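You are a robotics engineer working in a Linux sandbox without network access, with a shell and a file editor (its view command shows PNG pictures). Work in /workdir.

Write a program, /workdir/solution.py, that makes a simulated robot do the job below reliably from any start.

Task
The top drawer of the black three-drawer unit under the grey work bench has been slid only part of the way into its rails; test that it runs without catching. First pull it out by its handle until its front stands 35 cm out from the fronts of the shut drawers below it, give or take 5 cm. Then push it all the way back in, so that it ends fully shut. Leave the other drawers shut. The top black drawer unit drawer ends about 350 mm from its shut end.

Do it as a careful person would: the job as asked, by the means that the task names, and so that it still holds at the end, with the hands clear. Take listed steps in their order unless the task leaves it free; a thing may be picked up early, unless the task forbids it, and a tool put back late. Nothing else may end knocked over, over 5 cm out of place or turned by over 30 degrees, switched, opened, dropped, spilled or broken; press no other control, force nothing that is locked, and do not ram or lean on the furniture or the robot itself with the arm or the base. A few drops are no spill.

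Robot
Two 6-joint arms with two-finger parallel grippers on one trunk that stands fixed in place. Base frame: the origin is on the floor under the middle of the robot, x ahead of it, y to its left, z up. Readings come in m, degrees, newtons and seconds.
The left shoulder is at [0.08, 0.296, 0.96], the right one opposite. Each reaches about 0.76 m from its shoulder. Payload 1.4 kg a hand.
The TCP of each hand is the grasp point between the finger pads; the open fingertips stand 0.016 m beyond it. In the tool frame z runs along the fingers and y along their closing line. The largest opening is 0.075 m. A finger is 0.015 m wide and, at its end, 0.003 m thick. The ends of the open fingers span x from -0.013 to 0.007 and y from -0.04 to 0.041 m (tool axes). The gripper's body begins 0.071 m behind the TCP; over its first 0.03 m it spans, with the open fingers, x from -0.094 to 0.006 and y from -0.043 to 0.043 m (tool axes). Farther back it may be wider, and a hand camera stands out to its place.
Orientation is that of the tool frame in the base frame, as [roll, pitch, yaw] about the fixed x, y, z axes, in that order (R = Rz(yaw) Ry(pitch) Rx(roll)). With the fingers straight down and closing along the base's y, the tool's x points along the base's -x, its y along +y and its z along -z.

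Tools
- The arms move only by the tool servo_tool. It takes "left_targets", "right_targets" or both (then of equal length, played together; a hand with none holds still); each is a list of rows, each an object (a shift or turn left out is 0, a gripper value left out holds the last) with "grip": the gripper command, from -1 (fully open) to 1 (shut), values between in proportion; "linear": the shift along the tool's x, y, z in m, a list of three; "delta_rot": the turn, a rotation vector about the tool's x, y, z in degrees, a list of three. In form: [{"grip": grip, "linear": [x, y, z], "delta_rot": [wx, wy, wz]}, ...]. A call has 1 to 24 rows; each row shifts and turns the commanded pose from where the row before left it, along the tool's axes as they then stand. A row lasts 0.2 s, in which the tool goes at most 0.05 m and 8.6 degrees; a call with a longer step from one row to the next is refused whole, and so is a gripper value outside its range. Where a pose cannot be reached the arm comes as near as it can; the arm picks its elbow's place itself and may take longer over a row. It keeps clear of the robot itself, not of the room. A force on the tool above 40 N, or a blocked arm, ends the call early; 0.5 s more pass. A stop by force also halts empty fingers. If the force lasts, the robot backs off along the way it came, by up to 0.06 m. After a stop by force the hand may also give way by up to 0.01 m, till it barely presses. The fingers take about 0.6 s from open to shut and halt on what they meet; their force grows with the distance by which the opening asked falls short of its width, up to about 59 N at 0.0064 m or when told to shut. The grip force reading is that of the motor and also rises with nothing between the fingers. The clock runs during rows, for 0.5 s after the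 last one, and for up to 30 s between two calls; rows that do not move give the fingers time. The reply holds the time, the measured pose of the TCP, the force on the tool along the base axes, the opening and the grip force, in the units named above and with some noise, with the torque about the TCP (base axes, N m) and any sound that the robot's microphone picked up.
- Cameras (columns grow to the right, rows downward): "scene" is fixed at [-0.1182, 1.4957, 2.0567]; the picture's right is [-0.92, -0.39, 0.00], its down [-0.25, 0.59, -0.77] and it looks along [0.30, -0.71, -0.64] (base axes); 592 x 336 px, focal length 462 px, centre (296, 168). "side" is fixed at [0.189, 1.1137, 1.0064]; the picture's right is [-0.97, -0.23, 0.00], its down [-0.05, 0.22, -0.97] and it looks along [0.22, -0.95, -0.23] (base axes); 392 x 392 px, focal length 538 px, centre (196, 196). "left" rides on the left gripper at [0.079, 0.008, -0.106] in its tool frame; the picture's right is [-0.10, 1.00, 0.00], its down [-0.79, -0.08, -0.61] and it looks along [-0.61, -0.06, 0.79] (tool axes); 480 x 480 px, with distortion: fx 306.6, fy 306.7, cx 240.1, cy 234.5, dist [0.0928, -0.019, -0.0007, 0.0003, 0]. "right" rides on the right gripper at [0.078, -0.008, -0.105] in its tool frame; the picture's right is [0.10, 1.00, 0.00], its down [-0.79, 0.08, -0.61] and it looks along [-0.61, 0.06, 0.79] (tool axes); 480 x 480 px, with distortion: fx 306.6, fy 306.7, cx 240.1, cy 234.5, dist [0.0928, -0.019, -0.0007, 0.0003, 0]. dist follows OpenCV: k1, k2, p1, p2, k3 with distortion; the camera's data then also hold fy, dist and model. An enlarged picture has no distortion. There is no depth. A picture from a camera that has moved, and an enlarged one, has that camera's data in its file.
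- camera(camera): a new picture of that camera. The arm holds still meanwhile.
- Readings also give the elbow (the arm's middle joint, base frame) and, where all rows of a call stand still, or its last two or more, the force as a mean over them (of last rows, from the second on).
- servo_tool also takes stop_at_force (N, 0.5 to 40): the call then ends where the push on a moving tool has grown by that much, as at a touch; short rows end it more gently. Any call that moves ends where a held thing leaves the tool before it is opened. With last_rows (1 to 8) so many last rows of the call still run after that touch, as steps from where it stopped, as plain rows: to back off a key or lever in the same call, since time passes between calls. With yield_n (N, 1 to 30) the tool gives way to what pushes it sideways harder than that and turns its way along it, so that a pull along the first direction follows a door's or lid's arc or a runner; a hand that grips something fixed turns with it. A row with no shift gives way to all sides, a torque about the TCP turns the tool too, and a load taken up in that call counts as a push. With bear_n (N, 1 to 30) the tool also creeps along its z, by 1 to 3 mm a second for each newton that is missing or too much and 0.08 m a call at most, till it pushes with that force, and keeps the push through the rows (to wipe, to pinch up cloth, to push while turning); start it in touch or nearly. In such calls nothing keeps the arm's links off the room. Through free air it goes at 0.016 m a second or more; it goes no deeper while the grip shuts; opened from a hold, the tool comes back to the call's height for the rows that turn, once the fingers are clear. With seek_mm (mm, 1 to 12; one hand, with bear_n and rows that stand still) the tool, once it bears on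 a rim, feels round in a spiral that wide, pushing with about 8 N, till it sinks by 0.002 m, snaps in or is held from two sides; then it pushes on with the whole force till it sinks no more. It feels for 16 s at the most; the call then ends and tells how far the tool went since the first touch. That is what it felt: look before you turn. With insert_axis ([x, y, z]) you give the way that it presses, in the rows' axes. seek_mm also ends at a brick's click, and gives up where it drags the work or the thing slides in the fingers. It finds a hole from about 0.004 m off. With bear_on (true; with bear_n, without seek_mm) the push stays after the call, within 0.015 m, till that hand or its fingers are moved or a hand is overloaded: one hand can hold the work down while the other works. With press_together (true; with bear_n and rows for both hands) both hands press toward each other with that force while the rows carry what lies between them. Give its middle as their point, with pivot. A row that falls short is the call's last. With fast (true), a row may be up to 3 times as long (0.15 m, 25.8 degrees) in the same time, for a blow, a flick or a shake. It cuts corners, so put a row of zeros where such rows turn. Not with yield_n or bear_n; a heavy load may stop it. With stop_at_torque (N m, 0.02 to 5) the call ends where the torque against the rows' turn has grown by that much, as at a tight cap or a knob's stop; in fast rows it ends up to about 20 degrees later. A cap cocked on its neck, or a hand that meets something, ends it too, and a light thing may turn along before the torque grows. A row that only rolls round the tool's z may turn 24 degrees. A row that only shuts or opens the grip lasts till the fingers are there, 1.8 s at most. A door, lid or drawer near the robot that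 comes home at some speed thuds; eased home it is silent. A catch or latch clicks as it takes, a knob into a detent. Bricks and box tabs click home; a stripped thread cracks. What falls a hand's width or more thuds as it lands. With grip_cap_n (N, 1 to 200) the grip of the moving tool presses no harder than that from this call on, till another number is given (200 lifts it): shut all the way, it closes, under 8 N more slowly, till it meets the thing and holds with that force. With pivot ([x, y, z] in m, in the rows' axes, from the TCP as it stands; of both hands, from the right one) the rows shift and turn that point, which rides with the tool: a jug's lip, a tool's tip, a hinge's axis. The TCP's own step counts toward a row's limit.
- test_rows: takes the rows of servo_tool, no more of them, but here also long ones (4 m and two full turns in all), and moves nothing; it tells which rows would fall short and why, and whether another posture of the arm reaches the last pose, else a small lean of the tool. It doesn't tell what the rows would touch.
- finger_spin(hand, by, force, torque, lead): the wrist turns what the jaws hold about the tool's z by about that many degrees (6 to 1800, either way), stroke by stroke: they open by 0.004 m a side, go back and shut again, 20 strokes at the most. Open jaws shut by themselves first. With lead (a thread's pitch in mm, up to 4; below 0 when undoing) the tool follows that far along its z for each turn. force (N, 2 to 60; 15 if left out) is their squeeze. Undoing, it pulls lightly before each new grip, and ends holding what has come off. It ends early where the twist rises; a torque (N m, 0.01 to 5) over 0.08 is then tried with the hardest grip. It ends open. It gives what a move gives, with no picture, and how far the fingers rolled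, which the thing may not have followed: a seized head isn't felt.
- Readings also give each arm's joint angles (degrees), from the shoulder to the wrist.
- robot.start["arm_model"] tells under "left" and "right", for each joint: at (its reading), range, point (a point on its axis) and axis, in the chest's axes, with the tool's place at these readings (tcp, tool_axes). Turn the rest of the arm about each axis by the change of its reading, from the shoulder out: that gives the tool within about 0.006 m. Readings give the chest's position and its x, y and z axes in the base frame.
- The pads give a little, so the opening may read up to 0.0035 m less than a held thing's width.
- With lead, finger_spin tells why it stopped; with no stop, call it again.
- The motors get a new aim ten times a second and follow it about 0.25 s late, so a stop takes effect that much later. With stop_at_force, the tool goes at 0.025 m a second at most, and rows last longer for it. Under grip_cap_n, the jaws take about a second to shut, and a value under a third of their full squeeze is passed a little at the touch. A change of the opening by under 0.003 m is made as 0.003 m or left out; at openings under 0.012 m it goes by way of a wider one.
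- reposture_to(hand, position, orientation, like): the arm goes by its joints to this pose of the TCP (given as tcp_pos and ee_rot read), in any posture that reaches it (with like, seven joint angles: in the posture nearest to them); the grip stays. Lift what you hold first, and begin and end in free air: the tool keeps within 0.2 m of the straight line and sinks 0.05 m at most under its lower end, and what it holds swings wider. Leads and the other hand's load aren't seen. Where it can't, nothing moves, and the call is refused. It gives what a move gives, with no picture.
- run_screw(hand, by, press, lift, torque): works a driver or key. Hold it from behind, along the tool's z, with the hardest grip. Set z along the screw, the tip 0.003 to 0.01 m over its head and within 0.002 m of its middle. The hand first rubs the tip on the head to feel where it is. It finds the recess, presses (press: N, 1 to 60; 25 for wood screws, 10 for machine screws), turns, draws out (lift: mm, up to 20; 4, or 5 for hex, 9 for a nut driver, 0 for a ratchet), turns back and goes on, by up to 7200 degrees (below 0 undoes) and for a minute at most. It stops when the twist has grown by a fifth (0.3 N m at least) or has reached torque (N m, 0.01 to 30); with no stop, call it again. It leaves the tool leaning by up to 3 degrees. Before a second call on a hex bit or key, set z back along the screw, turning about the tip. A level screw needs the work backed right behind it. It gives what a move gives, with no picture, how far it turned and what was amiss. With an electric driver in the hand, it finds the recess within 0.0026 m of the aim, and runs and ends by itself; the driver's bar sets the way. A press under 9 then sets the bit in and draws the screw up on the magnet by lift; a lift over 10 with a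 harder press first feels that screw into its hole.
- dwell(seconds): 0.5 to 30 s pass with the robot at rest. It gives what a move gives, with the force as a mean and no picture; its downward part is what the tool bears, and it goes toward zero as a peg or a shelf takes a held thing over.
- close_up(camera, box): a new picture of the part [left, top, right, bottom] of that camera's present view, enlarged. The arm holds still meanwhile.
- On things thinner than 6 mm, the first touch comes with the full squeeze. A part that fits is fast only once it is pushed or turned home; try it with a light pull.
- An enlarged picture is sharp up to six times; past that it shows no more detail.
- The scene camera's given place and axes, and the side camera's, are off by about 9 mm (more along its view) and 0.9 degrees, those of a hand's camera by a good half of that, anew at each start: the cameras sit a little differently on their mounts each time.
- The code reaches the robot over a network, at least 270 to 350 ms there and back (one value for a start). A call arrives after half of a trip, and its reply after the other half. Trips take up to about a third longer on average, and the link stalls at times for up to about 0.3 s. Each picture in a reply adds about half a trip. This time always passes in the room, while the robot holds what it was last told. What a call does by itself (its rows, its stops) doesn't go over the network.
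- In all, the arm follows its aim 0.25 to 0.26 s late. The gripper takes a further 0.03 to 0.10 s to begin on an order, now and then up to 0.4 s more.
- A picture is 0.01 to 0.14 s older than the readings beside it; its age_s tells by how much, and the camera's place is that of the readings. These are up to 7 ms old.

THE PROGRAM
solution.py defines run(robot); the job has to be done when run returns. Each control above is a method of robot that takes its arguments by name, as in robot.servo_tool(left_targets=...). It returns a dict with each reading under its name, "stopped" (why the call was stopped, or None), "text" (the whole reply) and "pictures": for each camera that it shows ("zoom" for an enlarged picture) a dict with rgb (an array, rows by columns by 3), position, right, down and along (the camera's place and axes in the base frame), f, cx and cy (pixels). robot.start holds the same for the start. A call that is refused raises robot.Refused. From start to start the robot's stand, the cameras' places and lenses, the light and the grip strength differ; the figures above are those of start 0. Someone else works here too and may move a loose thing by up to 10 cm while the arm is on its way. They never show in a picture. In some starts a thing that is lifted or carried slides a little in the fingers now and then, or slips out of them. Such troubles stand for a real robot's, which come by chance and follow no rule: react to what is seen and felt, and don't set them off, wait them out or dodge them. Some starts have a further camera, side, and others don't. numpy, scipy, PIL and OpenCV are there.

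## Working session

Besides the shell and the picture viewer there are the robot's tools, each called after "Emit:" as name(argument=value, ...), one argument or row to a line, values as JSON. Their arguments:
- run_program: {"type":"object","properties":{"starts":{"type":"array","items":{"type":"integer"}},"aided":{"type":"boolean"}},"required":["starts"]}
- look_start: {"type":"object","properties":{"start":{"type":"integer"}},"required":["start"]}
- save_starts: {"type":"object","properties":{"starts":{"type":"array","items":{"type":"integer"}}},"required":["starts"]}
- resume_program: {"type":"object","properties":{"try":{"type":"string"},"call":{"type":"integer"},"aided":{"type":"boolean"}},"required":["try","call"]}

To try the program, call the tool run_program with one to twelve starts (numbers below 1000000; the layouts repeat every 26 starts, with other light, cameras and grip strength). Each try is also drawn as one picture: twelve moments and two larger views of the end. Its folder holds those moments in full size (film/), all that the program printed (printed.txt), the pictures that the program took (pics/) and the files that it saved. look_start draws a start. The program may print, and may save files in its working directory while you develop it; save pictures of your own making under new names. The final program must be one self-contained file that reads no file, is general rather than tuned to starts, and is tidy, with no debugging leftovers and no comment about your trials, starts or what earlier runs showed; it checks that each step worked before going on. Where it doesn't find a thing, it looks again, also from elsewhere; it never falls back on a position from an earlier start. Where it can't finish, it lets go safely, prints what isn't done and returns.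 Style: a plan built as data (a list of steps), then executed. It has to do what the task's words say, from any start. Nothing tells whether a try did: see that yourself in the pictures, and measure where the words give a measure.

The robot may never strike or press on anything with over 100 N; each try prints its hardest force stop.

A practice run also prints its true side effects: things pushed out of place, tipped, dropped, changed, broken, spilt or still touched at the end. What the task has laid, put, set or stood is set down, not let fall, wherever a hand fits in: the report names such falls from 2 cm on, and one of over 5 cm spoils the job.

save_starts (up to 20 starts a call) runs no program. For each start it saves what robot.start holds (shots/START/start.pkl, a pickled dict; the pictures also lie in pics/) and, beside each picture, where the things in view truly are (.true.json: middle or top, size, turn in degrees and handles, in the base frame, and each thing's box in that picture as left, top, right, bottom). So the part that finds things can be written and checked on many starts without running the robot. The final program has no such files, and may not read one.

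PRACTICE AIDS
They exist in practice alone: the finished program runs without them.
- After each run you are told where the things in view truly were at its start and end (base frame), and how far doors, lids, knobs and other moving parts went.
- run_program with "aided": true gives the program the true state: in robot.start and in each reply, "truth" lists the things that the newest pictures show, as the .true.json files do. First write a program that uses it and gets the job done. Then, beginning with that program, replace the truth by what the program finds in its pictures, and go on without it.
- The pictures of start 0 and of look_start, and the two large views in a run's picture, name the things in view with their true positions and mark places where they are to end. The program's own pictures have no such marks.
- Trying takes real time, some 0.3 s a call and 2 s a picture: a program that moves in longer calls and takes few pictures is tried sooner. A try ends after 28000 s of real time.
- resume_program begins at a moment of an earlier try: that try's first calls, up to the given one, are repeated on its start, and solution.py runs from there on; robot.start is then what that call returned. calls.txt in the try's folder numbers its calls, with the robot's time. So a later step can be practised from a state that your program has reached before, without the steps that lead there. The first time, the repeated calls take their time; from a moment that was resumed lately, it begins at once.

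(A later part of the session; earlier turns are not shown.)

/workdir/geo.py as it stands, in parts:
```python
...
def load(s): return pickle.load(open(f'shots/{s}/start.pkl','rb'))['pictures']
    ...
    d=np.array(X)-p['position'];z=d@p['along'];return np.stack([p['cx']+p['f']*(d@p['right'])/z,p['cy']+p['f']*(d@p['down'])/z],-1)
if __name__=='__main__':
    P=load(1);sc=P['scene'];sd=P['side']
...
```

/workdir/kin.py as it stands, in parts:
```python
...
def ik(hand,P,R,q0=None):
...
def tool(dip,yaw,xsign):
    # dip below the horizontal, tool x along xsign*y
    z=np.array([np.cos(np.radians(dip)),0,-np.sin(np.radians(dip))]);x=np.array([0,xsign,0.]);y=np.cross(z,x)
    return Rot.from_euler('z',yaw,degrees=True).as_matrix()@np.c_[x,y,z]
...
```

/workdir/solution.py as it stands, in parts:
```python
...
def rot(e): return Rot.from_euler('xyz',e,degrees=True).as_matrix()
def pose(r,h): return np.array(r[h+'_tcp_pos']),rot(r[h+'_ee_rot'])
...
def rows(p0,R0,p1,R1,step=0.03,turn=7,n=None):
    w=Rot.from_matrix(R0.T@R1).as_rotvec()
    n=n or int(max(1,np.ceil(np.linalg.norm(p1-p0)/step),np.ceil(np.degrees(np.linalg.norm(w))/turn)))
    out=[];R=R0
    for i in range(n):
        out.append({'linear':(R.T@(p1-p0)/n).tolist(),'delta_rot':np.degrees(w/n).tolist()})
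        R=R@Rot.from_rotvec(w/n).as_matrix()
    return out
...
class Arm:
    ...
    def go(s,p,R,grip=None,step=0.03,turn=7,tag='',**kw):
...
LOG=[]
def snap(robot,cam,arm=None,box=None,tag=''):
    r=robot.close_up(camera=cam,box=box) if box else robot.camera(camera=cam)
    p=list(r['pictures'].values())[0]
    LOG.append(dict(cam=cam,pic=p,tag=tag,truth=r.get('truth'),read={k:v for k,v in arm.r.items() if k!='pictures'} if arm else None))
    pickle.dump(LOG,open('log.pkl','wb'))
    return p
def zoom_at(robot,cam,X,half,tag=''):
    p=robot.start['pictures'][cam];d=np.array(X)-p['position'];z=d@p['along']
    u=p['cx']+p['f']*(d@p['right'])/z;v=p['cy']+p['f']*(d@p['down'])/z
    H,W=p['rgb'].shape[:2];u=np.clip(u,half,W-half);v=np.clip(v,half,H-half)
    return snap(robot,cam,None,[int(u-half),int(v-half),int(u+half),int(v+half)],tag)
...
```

Emit:
run_program(
  starts=[4,8,0],
  aided=true,
)

```text
start 4: the program ran to its end; ended at 50 s after 33 calls; force stops 1, the hardest at 40 N; side effects: drawers drawer3 is still touched; picture: runs/006_start4/film.png
truly, at the start (base frame, m): top black drawer unit drawer middle [0.664, 0.02, 0.571], slid to 0.2 (shut 0.0, open 0.485); masking tape middle [0.628, -0.03, 0.565], turned -90.0 degrees
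truly, at the end (base frame, m): top black drawer unit drawer middle [0.864, 0.02, 0.571], slid to 0.0 (shut 0.0, open 0.485); masking tape middle [0.828, -0.03, 0.565], turned -90.0 degrees; middle black drawer unit drawer middle [0.859, 0.02, 0.385], slid to 0.0 (shut 0.0, open 0.485); green spray bottle middle [0.93, -0.07, 0.871], turned -60.0 degrees; cleaning cloth middle [0.982, 0.163, 0.803], its own corners [[0.866, 0.271, 0.805], [0.872, 0.054, 0.803], [1.092, 0.059, 0.803], [1.086, 0.276, 0.803]], 100% lying open
truly, parts that move: top black drawer unit drawer slides from 0 (shut) to 485 (open) mm: 200 at the start, 0 to 320.3 on the way, 0 at the end; middle black drawer unit drawer slides from 0 (shut) to 485 (open) mm: 0 at the start, 0 to 0 on the way, 0 at the end
 0.0 [ 39.  60.   0. 114. -23.  82. -53.] None {}
at 19.2 p [0.411  0.0405 0.5914] err [-1.  1.  3.] [0.3 0.2 0.4] F [-1.3, 1.4, 3.2] w 0.038 0.1 [ 38.  68.   0. 108. -25.  81. -54.] None {}
shut 21.7 p [0.4106 0.0392 0.5912] err [-1. -1.  3.] [0.2 0.6 0.1] F [-2.1, 1.1, 3.7] w 0.0118 57.3 [ 38.  68.   0. 108. -24.  80. -54.] None {}
pull 24.6 p [0.3785 0.0363 0.5913] err [17. -4.  3.] [-1.  -3.7 -0.4] F [4.5, -2.1, -0.8] w 0.0118 56.8 [ 41.  67.   0. 115. -34.  82. -51.] None {}
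pull 26.8 p [0.3315 0.0356 0.5911] err [20. -4.  3.] [-0.7 -4.6 -0.3] F [5.9, -1.1, 0.3] w 0.0118 56.7 [ 46.  66.   0. 123. -39.  84. -46.] None {}
pull 29.4 p [0.2829 0.0372 0.5912] err [21. -3.  3.] [-0.3 -5.  -0.2] F [3.9, -1.3, -0.8] w 0.0118 57.5 [ 52.  65.   0. 129. -43.  86. -40.] None {}
0.3203
push 32.7 p [0.3026 0.0384 0.5909] err [-9. -2.  3.] [-0.3  1.6  0. ] F [-5.1, 0.7, 3.3] w 0.0118 57.4 [ 47.  64.   0. 124. -34.  80. -43.] None {}
push 35.5 p [0.3654 0.0394 0.5901] err [-17.  -1.   2.] [-0.4  4.5  0.1] F [-4.8, 2.2, 10.2] w 0.0118 56.5 [ 42.  67.   0. 117. -34.  82. -50.] None {}
push 38.1 p [0.4432 0.0403 0.5892] err [-9.  0.  1.] [0.1 2.3 0.3] F [-4.4, 2.0, 8.3] w 0.0118 56.9 [ 38.  73.   0. 108. -41.  88. -58.] None {}
push 40.6 p [0.5054 0.041  0.589 ] err [-7.  1.  1.] [-0.   2.   0.7] F [-6.4, 1.9, 8.1] w 0.0118 56.7 [ 35.  80.   0.  98. -47.  91. -65.] None {}
push 42.9 p [0.5581 0.0413 0.5898] err [-4.  1.  2.] [0.1 0.9 0.9] F [-8.3, 3.7, 9.1] w 0.0118 57.0 [ 32.  87.   0.  86. -48.  92. -70.] None {}
push 44.5 p [0.5897 0.0416 0.59  ] err [-2.  2.  2.] [0.1 0.7 0.8] F [-7.1, 3.0, 7.1] w 0.0118 56.9 [ 30.  90.   0.  78. -45.  91. -72.] None {}
0.0234
home 46.7 p [0.601  0.0417 0.5903] err [-1.  2.  2.] [0.2 0.6 0.8] F [-3.9, 1.3, 4.1] w 0.0118 57.3 [ 30.  91.   0.  74. -43.  90. -73.] None {}
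home 48.4 p [0.6117 0.041  0.5907] err [-0.  1.  3.] [0.  0.3 0.5] F [-1.7, 0.4, 3.1] w 0.0118 56.5 [ 29.  93.   0.  71. -41.  90. -73.] None {}
home 50.2 p [0.6135 0.0418 0.5911] err [-8.  2.  3.] [0.6 0.2 1.3] F [-0.8, -0.7, -0.9] w 0.0118 56.4 [ 29.  93.   0.  70. -40.  91. -73.] stopped in row 4 (left hand): the force on the tool passed its limit at 40 N (the readings are from after the stop); the commanded pose is now the measured one {'heard': 'click', 'stops so far': '1, the hardest at 40 N', 'stopped in row 4 (left hand)': 'the force on the tool passed its limit at 40 N (the readings are from after the stop); the commanded pose is now the measured one'}
abort

start 8: the program ran to its end; ended at 61 s after 43 calls; force stops 0; side effects: none; picture: runs/006_start8/film.png
truly, at the start (base frame, m): top black drawer unit drawer middle [0.614, -0.03, 0.571], slid to 0.2 (shut 0.0, open 0.485); masking tape middle [0.578, -0.08, 0.565], turned -90.0 degrees
truly, at the end (base frame, m): top black drawer unit drawer middle [0.814, -0.03, 0.571], slid to 0.0001 (shut 0.0, open 0.485); masking tape middle [0.778, -0.08, 0.565], turned -90.0 degrees
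truly, parts that move: top black drawer unit drawer slides from 0 (shut) to 485 (open) mm: 200 at the start, -0 to 311.4 on the way, 0.1 at the end; middle black drawer unit drawer slides from 0 (shut) to 485 (open) mm: 0 at the start, 0 to 0 on the way, 0 at the end
15.4, -4.8, 12.6] w 0.0109 51.0 [ 39.  92.   0.  69. -26. 123. -63.] None {}
home 50.9 p [ 0.5632 -0.0563  0.5912] err [-19.  -6.   3.] [-2.7  0.2 -4.8] F [-23.5, -6.7, 18.4] w 0.0109 50.7 [ 39.  93.   0.  65. -22. 126. -62.] None {}
home 52.5 p [ 0.5641 -0.0571  0.5907] err [-28.  -7.   3.] [-3.9  1.  -6.1] F [-26.9, -3.6, 19.4] w 0.0107 51.4 [ 39.  94.   0.  62. -18. 127. -61.] None {}
-0.0
relax 54.9 p [ 0.5628 -0.0549  0.5935] err [-1.  2.  3.] [ 0.3 -1.3 -1.8] F [4.2, 6.5, -6.5] w 0.0109 50.8 [ 38.  91.   0.  71. -30. 122. -64.] None {}
open 56.1 p [ 0.5632 -0.0565  0.5899] err [-1.  1. -1.] [-0.2 -0.1 -0.2] F [4.9, 5.4, -5.8] w 0.0338 0.1 [ 38.  91.   0.  71. -30. 120. -65.] None {}
back 58.4 p [ 0.4824 -0.061   0.6434] err [-1. -4. -6.] [-1.   1.   0.3] F [3.0, 3.5, -5.9] w 0.0338 0.0 [ 44.  73.   0. 101. -38. 124. -60.] None {}
check 60.5 p [ 0.4008 -0.0654  0.6154] err [-1. -5. -5.] [-0.9  0.2 -0. ] F [-0.3, -0.4, -2.7] w 0.0 38.7 [ 47.  67.   0. 105. -13. 112. -47.] None {}
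............................................................................................................................................................................................................................................................................................................................................................................................................................................................................................................................................................................................................................................................................................................................................................................................................................................................................................................................................................................................................................................................................................................................................................................................................................................................................................................................................................................................................................................................................................................................................................

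start 0: the program ran to its end; ended at 49 s after 33 calls; force stops 1, the hardest at 45 N; side effects: drawers drawer3 is still touched; picture: runs/006_start0/film.png
truly, at the start (base frame, m): top black drawer unit drawer middle [0.714, 0.02, 0.571], slid to 0.2 (shut 0.0, open 0.485); masking tape middle [0.678, -0.03, 0.565], turned -90.0 degrees
truly, at the end (base frame, m): top black drawer unit drawer middle [0.914, 0.02, 0.571], slid to -0.0 (shut 0.0, open 0.485); masking tape middle [0.878, -0.03, 0.565], turned -90.0 degrees; middle black drawer unit drawer middle [0.909, 0.02, 0.385], slid to 0.0 (shut 0.0, open 0.485); green spray bottle middle [0.98, -0.07, 0.871], turned -60.0 degrees; cleaning cloth middle [1.032, 0.163, 0.803], its own corners [[0.916, 0.271, 0.805], [0.922, 0.054, 0.803], [1.142, 0.059, 0.803], [1.136, 0.276, 0.803]], 100% lying open
truly, parts that move: top black drawer unit drawer slides from 0 (shut) to 485 (open) mm: 200 at the start, -0 to 317.4 on the way, -0 at the end; middle black drawer unit drawer slides from 0 (shut) to 485 (open) mm: 0 at the start, 0 to 0 on the way, 0 at the end
2. -15.  79. -57.] None {}
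at 19.1 p [0.4609 0.0393 0.5923] err [-1. -1.  4.] [ 0.2 -0.   0.2] F [-2.8, 1.6, 2.8] w 0.0381 0.0 [ 34.  71.   0.  96. -16.  79. -58.] None {}
shut 21.3 p [0.4585 0.0393 0.5913] err [-4. -1.  3.] [-0.5  1.2  2.1] F [-3.6, 0.3, 2.6] w 0.0119 58.8 [ 34.  72.   0.  96. -15.  79. -55.] None {}
pull 24.1 p [0.4318 0.036  0.592 ] err [20. -4.  4.] [-2.3 -3.9  2.4] F [6.2, -1.5, -0.2] w 0.0119 59.1 [ 36.  70.   0. 105. -26.  80. -53.] None {}
pull 26.3 p [0.3848 0.0354 0.5923] err [23. -5.  4.] [-2.1 -4.   2.4] F [5.9, -1.6, -1.0] w 0.0119 59.5 [ 40.  67.   0. 113. -31.  81. -49.] None {}
pull 28.6 p [0.3363 0.0348 0.5924] err [24. -5.  4.] [-1.9 -4.4  2.7] F [6.7, -0.4, -1.9] w 0.0119 58.9 [ 45.  65.   0. 121. -36.  82. -43.] None {}
0.3174
push 31.8 p [0.3479 0.0392 0.5902] err [-14.  -1.   2.] [-0.9  3.6  2.4] F [-8.2, 1.7, 6.4] w 0.0119 59.0 [ 41.  65.   0. 115. -24.  77. -45.] None {}
push 34.5 p [0.4146 0.0402 0.5902] err [-17.   0.   2.] [-0.9  5.6  2.6] F [-5.5, 1.4, 8.3] w 0.0119 59.4 [ 37.  69.   0. 106. -24.  80. -51.] None {}
push 37.1 p [0.4964 0.0403 0.5908] err [-6.  0.  3.] [-1.2  2.2  2.6] F [-5.8, 1.5, 7.6] w 0.0116 59.1 [ 34.  76.   0.  97. -33.  86. -59.] None {}
push 39.5 p [0.56   0.0403 0.592 ] err [-2.  0.  4.] [-1.8  1.7  2.6] F [-5.7, 2.3, 8.1] w 0.0116 59.1 [ 31.  84.   0.  85. -38.  89. -65.] None {}
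push 41.9 p [0.6126 0.0407 0.5925] err [1. 1. 5.] [-2.3  1.1  2.7] F [-10.1, 2.7, 11.1] w 0.0116 59.6 [ 29.  92.   0.  70. -38.  89. -69.] None {}
push 43.5 p [0.6427 0.0411 0.5928] err [1. 1. 5.] [-2.1  1.3  2.6] F [-10.7, 5.4, 9.6] w 0.0116 58.9 [ 27.  96.   0.  59. -33.  89. -71.] None {}
0.0177
home 45.7 p [0.6536 0.0402 0.5935] err [2. 0. 6.] [-2.1  0.8  2.6] F [-2.2, 0.3, 4.0] w 0.0116 59.4 [ 27.  99.   0.  53. -30.  88. -71.] None {}
home 47.4 p [0.6619 0.0405 0.593 ] err [-0.  1.  5.] [-2.1  0.7  2.4] F [-14.4, 5.2, 10.7] w 0.0116 59.6 [ 26. 100.   0.  49. -28.  88. -72.] None {'heard': 'click'}
home 48.7 p [0.6622 0.0406 0.5932] err [-10.   1.   5.] [-2.   2.   3.3] F [1.8, -1.5, 0.3] w 0.0116 58.8 [ 26. 100.   0.  48. -25.  88. -71.] stopped in row 3 (left hand): the force on the tool passed its limit at 45 N (the readings are from after the stop); the commanded pose is now the measured one {'stops so far': '1, the hardest at 45 N', 'stopped in row 3 (left hand)': 'the force on the tool passed its limit at 45 N (the readings are from after the stop); the commanded pose is now the measured one'}
abort
```

```bash
cd /workdir; head -24 runs/006_start8/printed.txt | cut -c1-220; cat > sheet.py <<'E'
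import pickle,cv2,numpy as np,sys
def sheet(ims,nc,out='/tmp/a.png',sz=400,g=.7):
    ims=[cv2.resize(i,(sz,sz)) for i in ims]
    while len(ims)%nc: ims.append(np.zeros_like(ims[0]))
    m=np.vstack([np.hstack(ims[i:i+nc]) for i in range(0,len(ims),nc)])
    cv2.imwrite(out,(255*(m/255)**g).astype('uint8'))
if __name__=='__main__':
    ims=[]
    for d in sys.argv[1:]:
        for l in pickle.load(open(d+'/log.pkl','rb')):
            im=l['pic']['rgb'][:,:,::-1].copy();cv2.putText(im,l['tag'],(5,25),0,.8,(0,255,255),2);ims.append(im)
            if l['cam']=='side': print(im.shape,{k:v for k,v in l['pic'].items() if k in('f','cx','cy')})
    sheet(ims,5,sz=380)
E
python3 sheet.py runs/006_start8; cp /tmp/a.png /tmp/b.png;python3 sheet.py runs/006_start4
```

```text
park 2.5 p [0.3295 0.3302 0.9458] err [-1.  0. -4.] [0.3 0.4 0.2] F [-2.7, -0.9, -2.1] w 0.075 0.1 [ -5.  10.   0. 101.  69.  90.  -5.] None {}
look0 6.2 p [ 0.3092 -0.0622  0.7964] err [-1. -2. -4.] [-0.4  0.6 -0.4] F [3.2, 5.3, -1.6] w 0.0 39.9 [ 58.  27.   0. 121.  19. 111. -35.] None {}
look1 8.4 p [ 0.2818 -0.0622  0.7035] err [ 2. -2.  4.] [-0.3 -0.4  0. ] F [-0.2, -1.1, 2.5] w 0.0 40.0 [ 59.  42.   0. 123.   5. 106. -32.] None {}
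look2 10.3 p [ 0.281  -0.061   0.6231] err [ 1. -1.  3.] [-0.2 -0.5  0. ] F [-1.2, -2.8, 3.0] w 0.0 39.4 [ 59.  59.   0. 118.  -7. 106. -32.] None {}
up 12.3 p [ 0.3001 -0.058   0.6957] err [ 0.  2. -4.] [-0.1 -0.4 -0.2] F [0.2, 2.7, -3.9] w 0.0 39.0 [ 57.  45.   0. 120.   5. 105. -34.] None {}
hover 13.6 p [ 0.331  -0.0467  0.6855] err [-0.  3.  2.] [ 0.4 -0.5  0.1] F [-2.9, -2.9, 1.5] w 0.038 0.0 [ 54.  50.   0. 113.   6. 104. -38.] None {}
near 15.4 p [ 0.3485 -0.0481  0.6304] err [-1.  2.  4.] [-0.1 -0.2  0. ] F [-1.8, -2.7, 4.3] w 0.038 0.0 [ 51.  61.   0. 106.   1. 104. -40.] None {}
at 18.6 p [ 0.3616 -0.05    0.591 ] err [-0.  0.  3.] [-0.2 -0.2  0. ] F [-2.3, -3.0, 3.7] w 0.038 0.1 [ 50.  70.   0. 100.  -1. 104. -42.] None {}
shut 21.1 p [ 0.3586 -0.0505  0.5893] err [-3. -1.  1.] [-0.2  0.6 -0.1] F [-2.4, -0.5, 2.8] w 0.0113 51.1 [ 50.  70.   0. 100.  -1. 103. -41.] None {}
pull 24.0 p [ 0.3343 -0.0473  0.5888] err [22.  3.  1.] [ 0.6 -4.8  0.2] F [5.0, 1.5, -0.6] w 0.0113 50.9 [ 52.  69.   0. 104.  -3. 103. -39.] None {}
pull 26.3 p [ 0.2872 -0.0469  0.5881] err [25.  3.  0.] [ 0.1 -6.   0.2] F [4.8, 1.3, 0.8] w 0.0113 51.2 [ 57.  67.   0. 108.  -2. 100. -34.] None {}
pull 28.6 p [ 0.2392 -0.0465  0.5875] err [27.  4. -0.] [ 0.  -6.7  0.5] F [5.2, 1.1, 0.1] w 0.0113 50.6 [ 62.  66.   0. 111.  -0.  96. -29.] None {}
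0.3114
push 31.9 p [ 0.2446 -0.0491  0.5878] err [-17.   1.  -0.] [-0.1  4.2  0.1] F [-3.5, 0.6, 3.4] w 0.0113 51.2 [ 61.  66.   0. 112.  -1.  97. -29.] None {}
push 34.6 p [ 0.3119 -0.0507  0.5879] err [-20.  -1.  -0.] [-0.1  5.  -0.2] F [-5.0, 0.1, 6.2] w 0.0113 50.6 [ 55.  68.   0. 107.  -5. 104. -36.] None {}
push 37.2 p [ 0.3914 -0.0519  0.5889] err [-11.  -2.   1.] [-0.1  2.1 -1. ] F [-5.3, -0.6, 8.4] w 0.0111 51.2 [ 50.  73.   0. 102. -16. 114. -43.] None {}
push 39.8 p [ 0.4559 -0.0531  0.5905] err [-6. -3.  3.] [-0.4  0.9 -1.7] F [-4.3, -1.8, 6.2] w 0.0111 51.1 [ 46.  80.   0.  94. -26. 121. -52.] None {}
push 42.0 p [ 0.5092 -0.0542  0.5917] err [-3. -4.  4.] [-0.2  0.  -1.9] F [-5.9, -1.7, 7.3] w 0.0109 50.9 [ 43.  86.   0.  84. -32. 124. -59.] None {}
push 43.7 p [ 0.5378 -0.0546  0.5924] err [-4. -5.  4.] [-0.3 -0.2 -2.3] F [-7.4, -2.3, 6.4] w 0.0109 51.1 [ 41.  89.   0.  77. -31. 124. -62.] None {}
0.0235
home 45.9 p [ 0.5585 -0.0519  0.593 ] err [ 6. -2.  5.] [ 0.9 -0.3 -0.5] F [-3.6, -4.4, 5.2] w 0.0109 51.8 [ 39.  90.   0.  73. -31. 120. -64.] None {}
home 47.6 p [ 0.5608 -0.0533  0.5928] err [-1. -3.  5.] [ 0.1 -0.5 -1.4] F [-12.2, -8.6, 11.1] w 0.0109 51.1 [ 39.  91.   0.  71. -29. 122. -64.] None {'heard': 'click'}
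home 49.2 p [ 0.5623 -0.0553  0.5923] err [-10.  -5.   4.] [-1.  -0.3 -3. ] F [-15.4, -4.8, 12.6] w 0.0109 51.0 [ 39.  92.   0.  69. -26. 123. -63.] None {}
home 50.9 p [ 0.5632 -0.0563  0.5912] err [-19.  -6.   3.] [-2.7  0.2 -4.8] F [-23.5, -6.7, 18.4] w 0.0109 50.7 [ 39.  93.   0.  65. -22. 126. -62.] None {}
(392, 392, 3) {'f': 1759.1, 'cx': 251.5, 'cy': -26.1}
(392, 392, 3) {'f': 1759.1, 'cx': 251.5, 'cy': -26.1}
(392, 392, 3) {'f': 1055.5, 'cx': 384.2, 'cy': 109.8}
(392, 392, 3) {'f': 1055.5, 'cx': 56.8, 'cy': 139.2}
(392, 392, 3) {'f': 1685.9, 'cx': 176.4, 'cy': 22.9}
(392, 392, 3) {'f': 1685.9, 'cx': 176.4, 'cy': 22.9}
(392, 392, 3) {'f': 1011.5, 'cx': 366.5, 'cy': 147.0}
```

View /tmp/b.png

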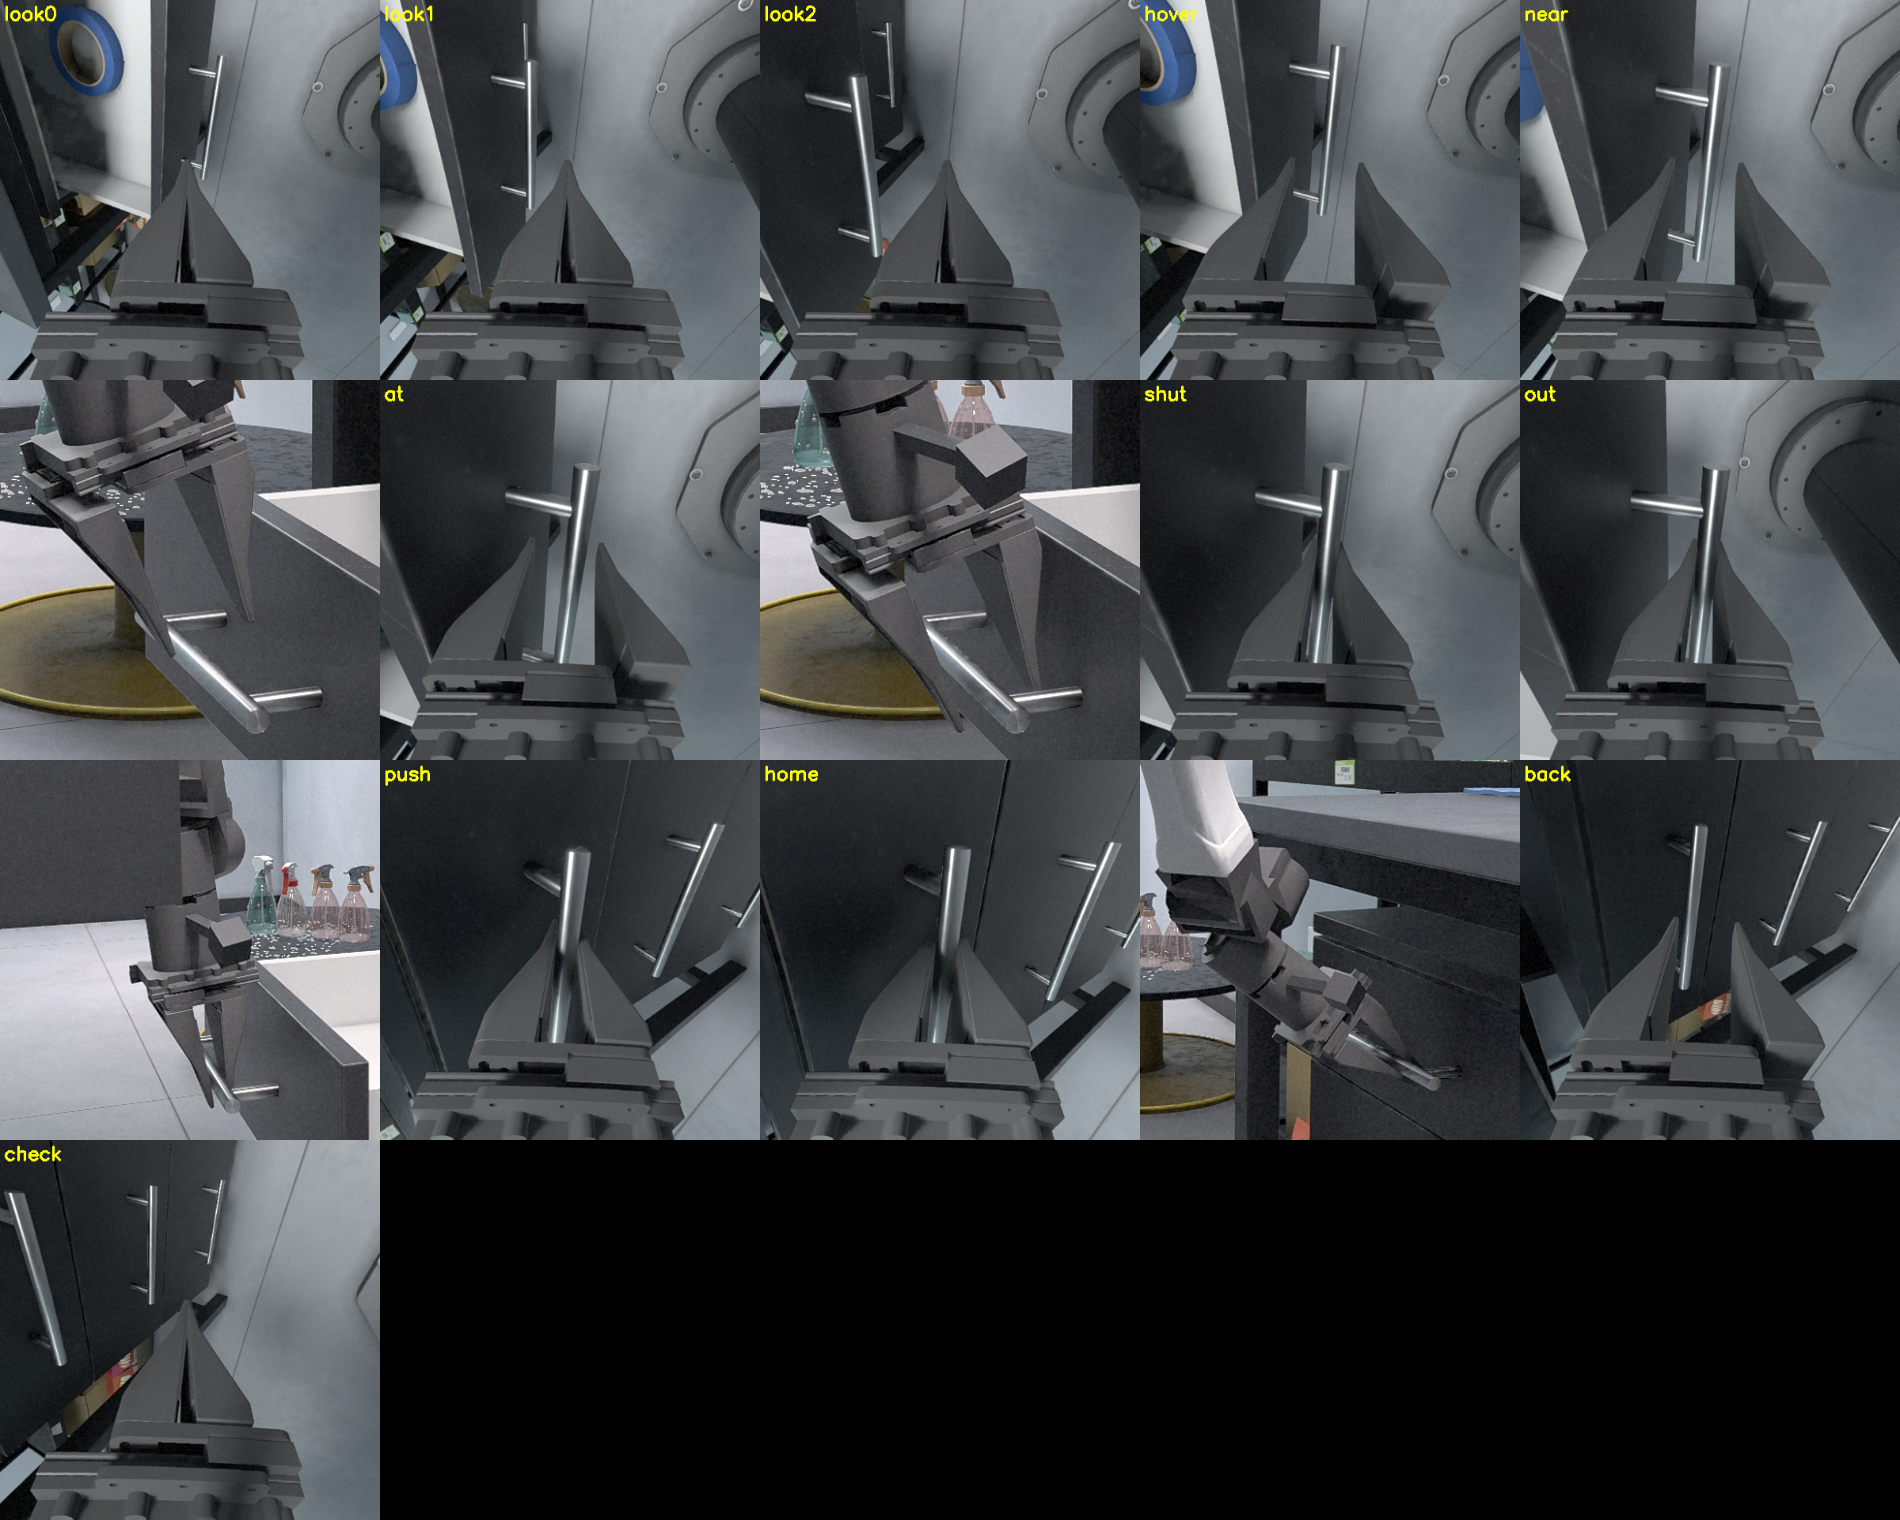

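View /tmp/a.png

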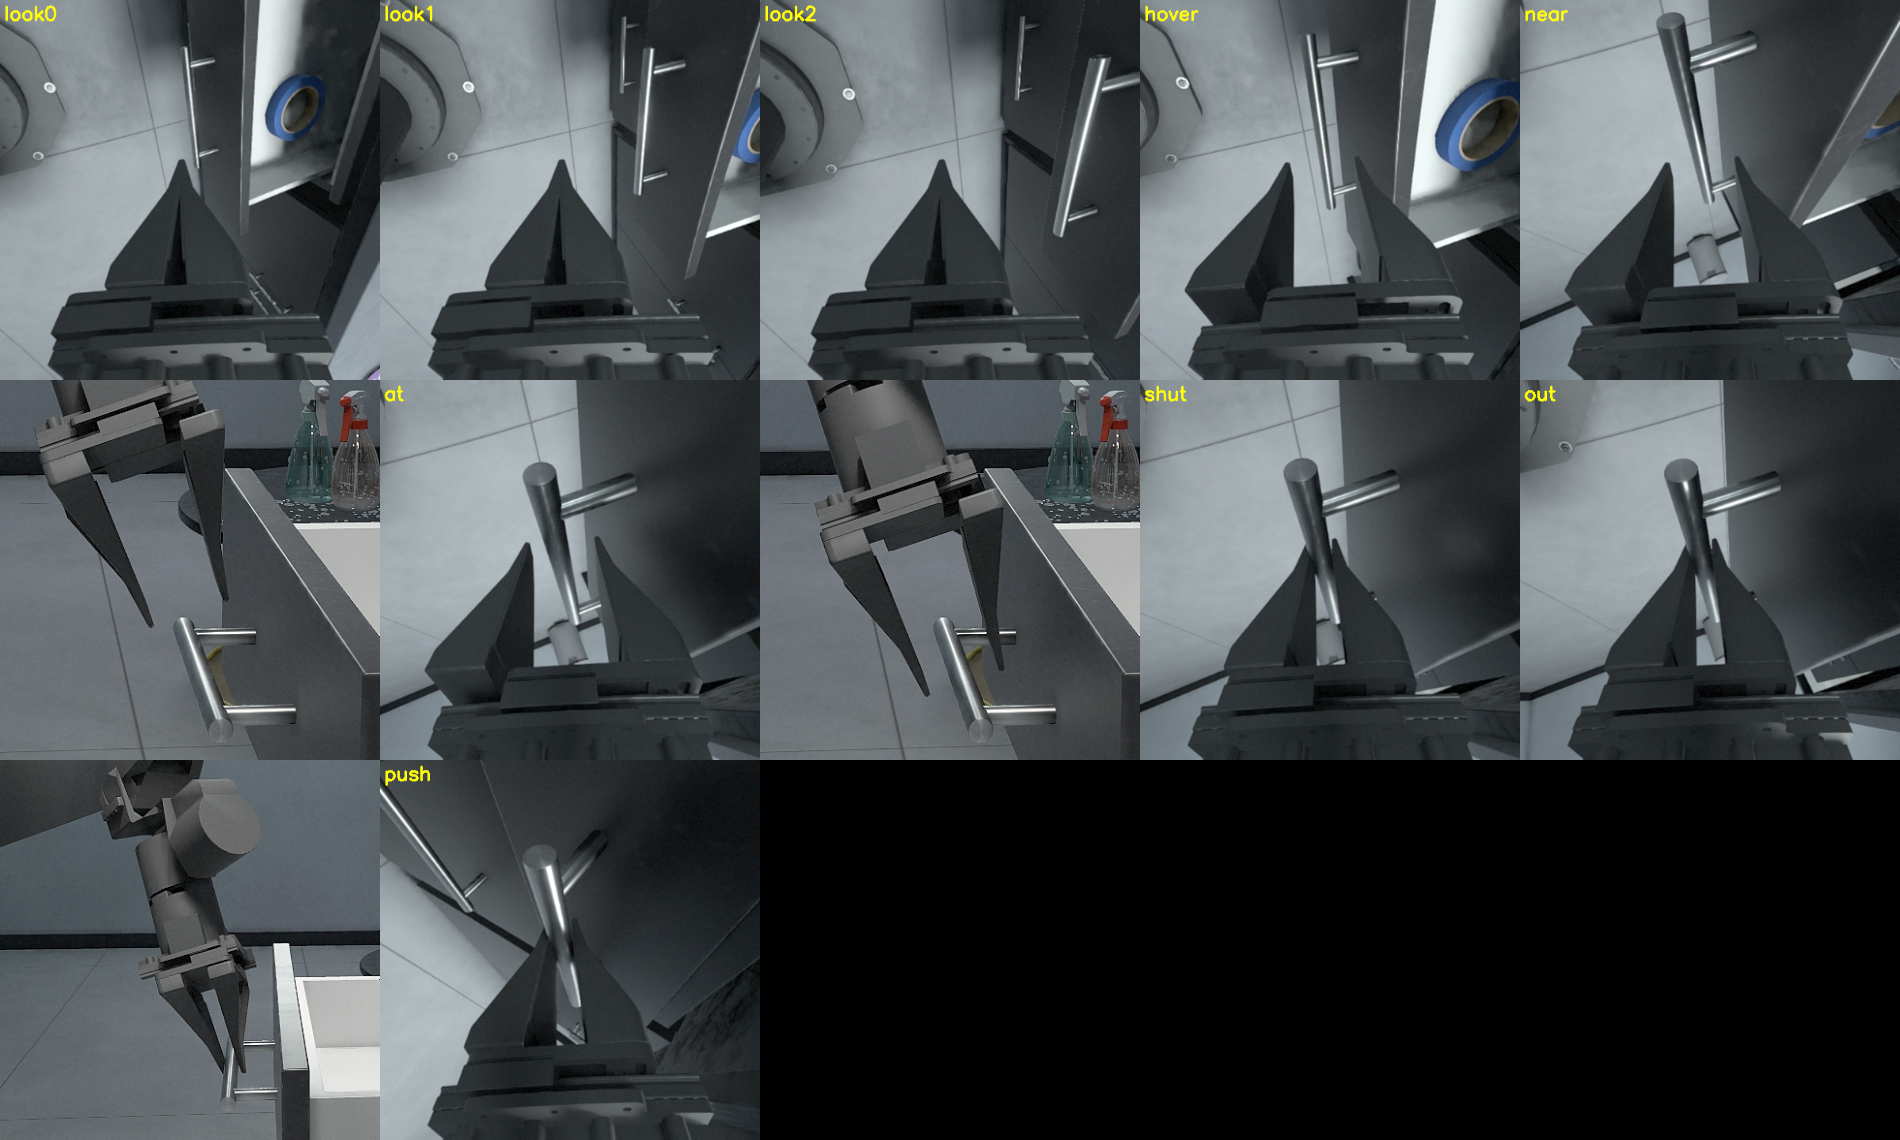

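```bash
cd /workdir; python3 - <<'E'
import pickle
L=pickle.load(open('runs/006_start8/log.pkl','rb'))
seen=set()
for d in ('006_start8','006_start4','006_start0'):
  for l in pickle.load(open(f'runs/{d}/log.pkl','rb')):
    for t in l['truth'] or []:
        if t['name'] not in seen: seen.add(t['name']);print(d,t)
from kin import *
np.set_printoptions(precision=2,suppress=True,linewidth=200)
def tl(dip,sw): return tool(dip,0,1)@Rot.from_euler('y',-sw,degrees=True).as_matrix()
for y in (0.0,0.02,0.04):
  for sw in (0,10,20,30):
    out=[]
    for dip in(30,38,45):
        x=.6;q=None
        while True:
            q,e=ik('left',np.array([x,y,.588]),tl(dip,sw),q)
            if e>.5:break
            x+=.01
        out.append(round(x-.01,2))
    print(y,sw,out)
E
cat common.txt > solution.py; cat >> solution.py <<'E'
def run(robot):
    try: run2(robot)
    except StopIteration: print('abort')
def feasible(a,p,R,extra):
    t=a.robot.test_rows(**{a.h+'_targets':rows(a.p,a.R,p,R,n=3)+rows(p,R,p+extra,R,n=1)})
    if not hasattr(a,'said') and 'fall short' not in t['text']: a.said=1;print(t['text'])
    return 'fall short' not in t['text']
def dipof(R,s):
    y=R[:,1]*s
    return np.degrees(np.arctan2(y[0],y[2]))
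def run2(robot):
    H=np.array(robot.start['truth'][0]['handles'][0])
    h,o,s=('left','right',1) if H[1]>0 else ('right','left',-1)
    a=Arm(robot,h);b=Arm(robot,o)
    Rs=Rot.from_euler('y',-8,degrees=True).as_matrix()@rot([180,0,180])
    b.go([0.34,-s*0.14,0.84],Rs,grip=1,tag='S');a.go([0.34,s*0.14,0.84],Rs,grip=1,tag='S')
    snap(robot,o,b,tag='S');snap(robot,h,a,tag='S')
    b.go([0.33,-s*0.33,0.92],rot([180,0,180]),tag='park')
    sw=0 if H[0]<0.43 else 20
    G=H+[0,s*0.02,0]
    R0=tool(72,0,s)
    a.go(H+[-0.0,0,0.21],R0,tag='V1');snap(robot,h,a,tag='V1')
    a.go(H+[-0.085,s*0.01,0.15],R0,tag='via')
    a.go(H+[-0.085,s*0.03,0.06],R0,tag='V2');snap(robot,h,a,tag='V2')
    a.go(H+[-0.085,s*0.03,0.01],R0,tag='V3');snap(robot,h,a,tag='V3')
    a.go(H+[-0.07,s*0.02,0.1],R0,tag='up')
    R=tool(72,sw,s);up=-R0[:,2]
    a.go(G+up*0.07,R,grip=0,tag='hover');snap(robot,h,a,tag='hover')
    a.go(G,R,step=0.008,tag='at')
    a.go(G,R,grip=1,tag='shut')
    if a.r[h+'_grip_width']<0.004: return
    u=np.array([-1.,0,0]);g0=pose(a.r,h)[0]
    opening=lambda:0.2+(pose(a.r,h)[0]-g0)@u
    def chunk(goal,tag,**kw):
        mp,mR=pose(a.r,h)
        step=np.clip(goal-opening(),-0.05,0.05);lag=(a.p-mp)@u;tl=dipof(a.R,s)-dipof(mR,s)
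        p=mp+u*(step+lag);d=np.interp(opening()+step,[0.05,0.2],[36,72])+tl
        for k in range(0,45,3):
            if feasible(a,p,tool(d+k,sw,s),u*0.006): break
        else: raise StopIteration
        a.go(p,tool(d+k,sw,s),step=0.006,tag=f'{tag} dip {d+k:.0f}',**kw)
    for i in range(10):
        if opening()>0.347: break
        chunk(0.352,'pull')
    snap(robot,h,a,tag='out');print('OPEN loaded',opening(),LOG[-1]['truth'][0]['now'])
    if sw==0: zoom_at(robot,'side',G+[-.15,0,.07],60)
    mp,mR=pose(a.r,h);a.go(mp,tool(dipof(mR,s),sw,s),step=0.006,turn=2,tag='relax');print('OPEN relaxed',opening())
    a.go(a.p,a.R,grip=0.35,tag='loose');print('OPEN loose',opening())
    a.go(a.p,a.R,grip=1,tag='regrip');snap(robot,h,a,tag='out2');print('OPEN regrip',opening(),LOG[-1]['truth'][0]['now'])
    for i in range(14):
        if opening()<0.055: break
        chunk(0.045,'push',stop_at_force=25)
    for i in range(4):
        try: a.go(a.p-u*0.036,a.R,step=0.0015,tag='home',stop_at_force=12)
        except StopIteration: break
    print('OPEN home',opening())
    a.p,a.R=pose(a.r,h)
    a.go(a.p,a.R,grip=0.1,tag='open')
    a.go(a.p-0.1*tool(36,0,s)[:,2],a.R,tag='back',step=0.015)
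    a.go(H+[0.04,s*0.03,0.03],tool(55,0,s),tag='check',grip=1);snap(robot,h,a,tag='check')
    print(' '*1500)
E
```

```text
006_start8 {'name': 'top black drawer unit drawer', 'centre': [0.614, -0.03, 0.571], 'handles': [[0.362, -0.03, 0.588]], 'moves': 'slides', 'axis': [-1.0, 0.0, 0.0], 'now': 0.2, 'shut_open': [0.0, 0.485]}
006_start8 {'name': 'masking tape', 'centre': [0.578, -0.08, 0.565], 'size': [0.112, 0.112, 0.025], 'yaw': -90.0, 'tilt': 0, 'foot_top_z': [0.553, 0.578]}
006_start8 {'name': 'middle black drawer unit drawer', 'centre': [0.809, -0.03, 0.385], 'handles': [[0.562, -0.03, 0.416]], 'moves': 'slides', 'axis': [-1.0, 0.0, 0.0], 'now': 0.0, 'shut_open': [0.0, 0.485]}
006_start8 {'name': 'green spray bottle', 'centre': [0.88, -0.12, 0.871], 'size': [0.083, 0.083, 0.142], 'yaw': -60.0, 'tilt': 0, 'foot_top_z': [0.8, 0.942]}
0.0 0 [0.61, 0.6, 0.59]
0.0 10 [0.64, 0.64, 0.63]
0.0 20 [0.66, 0.66, 0.65]
0.0 30 [0.67, 0.67, 0.66]
0.02 0 [0.62, 0.62, 0.61]
0.02 10 [0.65, 0.65, 0.64]
0.02 20 [0.67, 0.67, 0.66]
0.02 30 [0.68, 0.68, 0.67]
0.04 0 [0.64, 0.63, 0.62]
0.04 10 [0.66, 0.66, 0.65]
0.04 20 [0.68, 0.68, 0.67]
0.04 30 [0.69, 0.69, 0.68]
```

Emit:
run_program(
  starts=[2,7,12,13],
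  aided=true,
)

```text
start 2: the program ran to its end; ended at 80 s after 68 calls; force stops 0; side effects: none; picture: runs/007_start2/film.png
truly, at the start (base frame, m): top black drawer unit drawer middle [0.614, -0.03, 0.571], slid to 0.2 (shut 0.0, open 0.485); masking tape middle [0.578, -0.08, 0.565], turned -90.0 degrees
truly, at the end (base frame, m): top black drawer unit drawer middle [0.814, -0.03, 0.571], slid to 0.0001 (shut 0.0, open 0.485); masking tape middle [0.777, -0.08, 0.565], turned -90.0 degrees
truly, parts that move: top black drawer unit drawer slides from 0 (shut) to 485 (open) mm: 200 at the start, -0 to 350 on the way, 0.1 at the end; middle black drawer unit drawer slides from 0 (shut) to 485 (open) mm: 0 at the start, 0 to 0 on the way, 0 at the end
9.  92.   0.  70. -31. 121. -63.] None {}
home 74.8 p [ 0.5601 -0.047   0.587 ] err [-36.   1.   0.] [ 1.7  0.1 -1. ] F [-2.2, -1.3, 3.8] w 0.0116 59.5 [ 39.  93.   0.  70. -31. 121. -63.] stopped in row 4 (right hand): the force on the tool changed by as much as was asked; the commanded pose now lies on the row's line, as far along as the tool got {'stopped in row 4 (right hand)': "the force on the tool changed by as much as was asked; the commanded pose now lies on the row's line, as far along as the tool got"}
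OPEN home 0.00019999999999997797
open 76.0 p [ 0.5601 -0.0464  0.5871] err [0. 1. 0.] [ 0.  -0.   0.1] F [-0.8, -0.7, 1.2] w 0.0336 0.0 [ 39.  93.   0.  70. -31. 121. -63.] None {}
back 78.3 p [ 0.4772 -0.0503  0.6371] err [-2. -3. -9.] [-0.7  0.9  0.4] F [2.0, 1.9, -4.7] w 0.0336 0.1 [ 46.  75.   0. 100. -39. 126. -58.] None {}
check 79.7 p [ 0.4021 -0.0637  0.6125] err [ 0. -4. -5.] [-0.3 -0.1  0.1] F [0.8, 0.2, -4.7] w 0.0 45.4 [ 49.  69.   0. 107. -21. 116. -47.] None {}

start 7: the program ran to its end; ended at 73 s after 58 calls; force stops 0; side effects: none; picture: runs/007_start7/film.png
truly, at the start (base frame, m): top black drawer unit drawer middle [0.664, 0.02, 0.571], slid to 0.2 (shut 0.0, open 0.485); masking tape middle [0.628, -0.03, 0.565], turned -90.0 degrees
truly, at the end (base frame, m): top black drawer unit drawer middle [0.828, 0.02, 0.571], slid to 0.036 (shut 0.0, open 0.485); masking tape middle [0.792, -0.03, 0.565], turned -90.0 degrees
truly, parts that move: top black drawer unit drawer slides from 0 (shut) to 485 (open) mm: 200 at the start, 35.8 to 341.4 on the way, 36 at the end; middle black drawer unit drawer slides from 0 (shut) to 485 (open) mm: 0 at the start, 0 to 0 on the way, 0 at the end
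0.0112 55.1 [ 40.  92.   0.  67. -25. 122. -62.] None {}
home 67.0 p [0.5744 0.0423 0.5914] err [-30.  -1.   1.] [-0.6  0.2  2.4] F [4.4, -3.7, -4.1] w 0.0112 54.9 [ 39.  94.   0.  63. -23. 122. -63.] stopped in row 10 (left hand): the force on the tool changed by as much as was asked; the commanded pose now lies on the row's line, as far along as the tool got {'stopped in row 10 (left hand)': "the force on the tool changed by as much as was asked; the commanded pose now lies on the row's line, as far along as the tool got"}
OPEN home 0.033399999999999985
open 68.2 p [0.5744 0.0424 0.5913] err [ 0.  0. -0.] [0. 0. 0.] F [2.0, -1.5, -1.1] w 0.0341 0.0 [ 39.  94.   0.  63. -23. 122. -63.] None {}
back 70.4 p [0.4895 0.048  0.6428] err [-4.  6. -7.] [ 0.8  1.1 -0.3] F [3.7, -3.7, -6.4] w 0.0341 0.1 [ 45.  75.   0.  96. -33. 126. -57.] None {}
check 72.0 p [0.4446 0.0568 0.6126] err [-7.  7. -5.] [ 0.9  0.6 -0.2] F [-1.6, 0.1, -4.1] w 0.0 40.5 [ 45.  71.   0.  97. -14. 114. -51.] None {}

start 12: the program ran to its end; ended at 74 s after 51 calls; force stops 0; side effects: none; picture: runs/007_start12/film.png
truly, at the start (base frame, m): top black drawer unit drawer middle [0.714, 0.07, 0.571], slid to 0.2 (shut 0.0, open 0.485); masking tape middle [0.678, 0.02, 0.565], turned -90.0 degrees
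truly, at the end (base frame, m): top black drawer unit drawer middle [0.914, 0.07, 0.571], slid to 0.0003 (shut 0.0, open 0.485); masking tape middle [0.878, 0.02, 0.565], turned -90.0 degrees
truly, parts that move: top black drawer unit drawer slides from 0 (shut) to 485 (open) mm: 200 at the start, -0 to 348.3 on the way, 0.3 at the end; middle black drawer unit drawer slides from 0 (shut) to 485 (open) mm: 0 at the start, 0 to 0 on the way, 0 at the end
4.   0.  64. -34.  90. -76.] None {}
home 68.6 p [0.6641 0.0902 0.5991] err [-29.  -1.   1.] [-0.   0.   0.2] F [2.4, -1.5, -0.9] w 0.0113 56.0 [ 23.  95.   0.  59. -32.  89. -77.] stopped in row 9 (left hand): the force on the tool changed by as much as was asked; the commanded pose now lies on the row's line, as far along as the tool got {'heard': 'click', 'stopped in row 9 (left hand)': "the force on the tool changed by as much as was asked; the commanded pose now lies on the row's line, as far along as the tool got"}
OPEN home -0.0009000000000000119
open 69.9 p [0.6641 0.09   0.5992] err [ 0. -0.  0.] [0. 0. 0.] F [1.7, -0.5, -1.0] w 0.0333 0.1 [ 23.  95.   0.  59. -32.  89. -77.] None {}
back 72.1 p [0.5801 0.0929 0.6475] err [ -3.   3. -10.] [ 0.6  0.9 -0.3] F [2.9, -1.5, -4.0] w 0.0333 0.1 [ 27.  76.   0.  97. -48.  92. -75.] None {}
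check 73.8 p [0.4997 0.1026 0.6127] err [-2.  3. -5.] [-0.2  0.1 -0.5] F [0.7, -0.3, 1.9] w 0.0 40.0 [ 35.  72.   0.  95. -18. 109. -61.] None {}

start 13: the program ran to its end; ended at 77 s after 51 calls; force stops 0; side effects: none; picture: runs/007_start13/film.png
truly, at the start (base frame, m): top black drawer unit drawer middle [0.714, -0.03, 0.571], slid to 0.2 (shut 0.0, open 0.485); masking tape middle [0.678, -0.08, 0.565], turned -90.0 degrees
truly, at the end (base frame, m): top black drawer unit drawer middle [0.914, -0.03, 0.571], slid to 0.0001 (shut 0.0, open 0.485); masking tape middle [0.878, -0.08, 0.565], turned -90.0 degrees
truly, parts that move: top black drawer unit drawer slides from 0 (shut) to 485 (open) mm: 200 at the start, -0 to 345.9 on the way, 0.1 at the end; middle black drawer unit drawer slides from 0 (shut) to 485 (open) mm: 0 at the start, 0 to 0 on the way, 0 at the end
56. -31.  93. -72.] None {}
home 71.3 p [ 0.6632 -0.0541  0.5942] err [-27.   0.   1.] [ 2.6  0.8 -1.7] F [1.6, 1.5, -0.8] w 0.0112 59.9 [ 26. 100.   0.  50. -28.  92. -72.] stopped in row 9 (right hand): the force on the tool changed by as much as was asked; the commanded pose now lies on the row's line, as far along as the tool got {'heard': 'click', 'stopped in row 9 (right hand)': "the force on the tool changed by as much as was asked; the commanded pose now lies on the row's line, as far along as the tool got"}
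OPEN home -0.0039000000000000146
open 72.5 p [ 0.6627 -0.0541  0.5937] err [-1.  0. -0.] [0. 0. 0.] F [4.6, 2.0, -2.1] w 0.0342 0.0 [ 26. 100.   0.  50. -28.  92. -72.] None {}
back 74.9 p [ 0.5796 -0.0592  0.6446] err [-3. -5. -8.] [-0.5  0.9  0.2] F [4.4, 3.2, -7.2] w 0.0342 0.0 [ 31.  78.   0.  92. -47.  96. -70.] None {}
check 76.8 p [ 0.5018 -0.0636  0.6165] err [-0. -4. -1.] [-0.1  0.3  0.4] F [2.8, -0.2, -1.6] w 0.0 43.5 [ 39.  74.   0.  87. -10. 111. -57.] None {}
```

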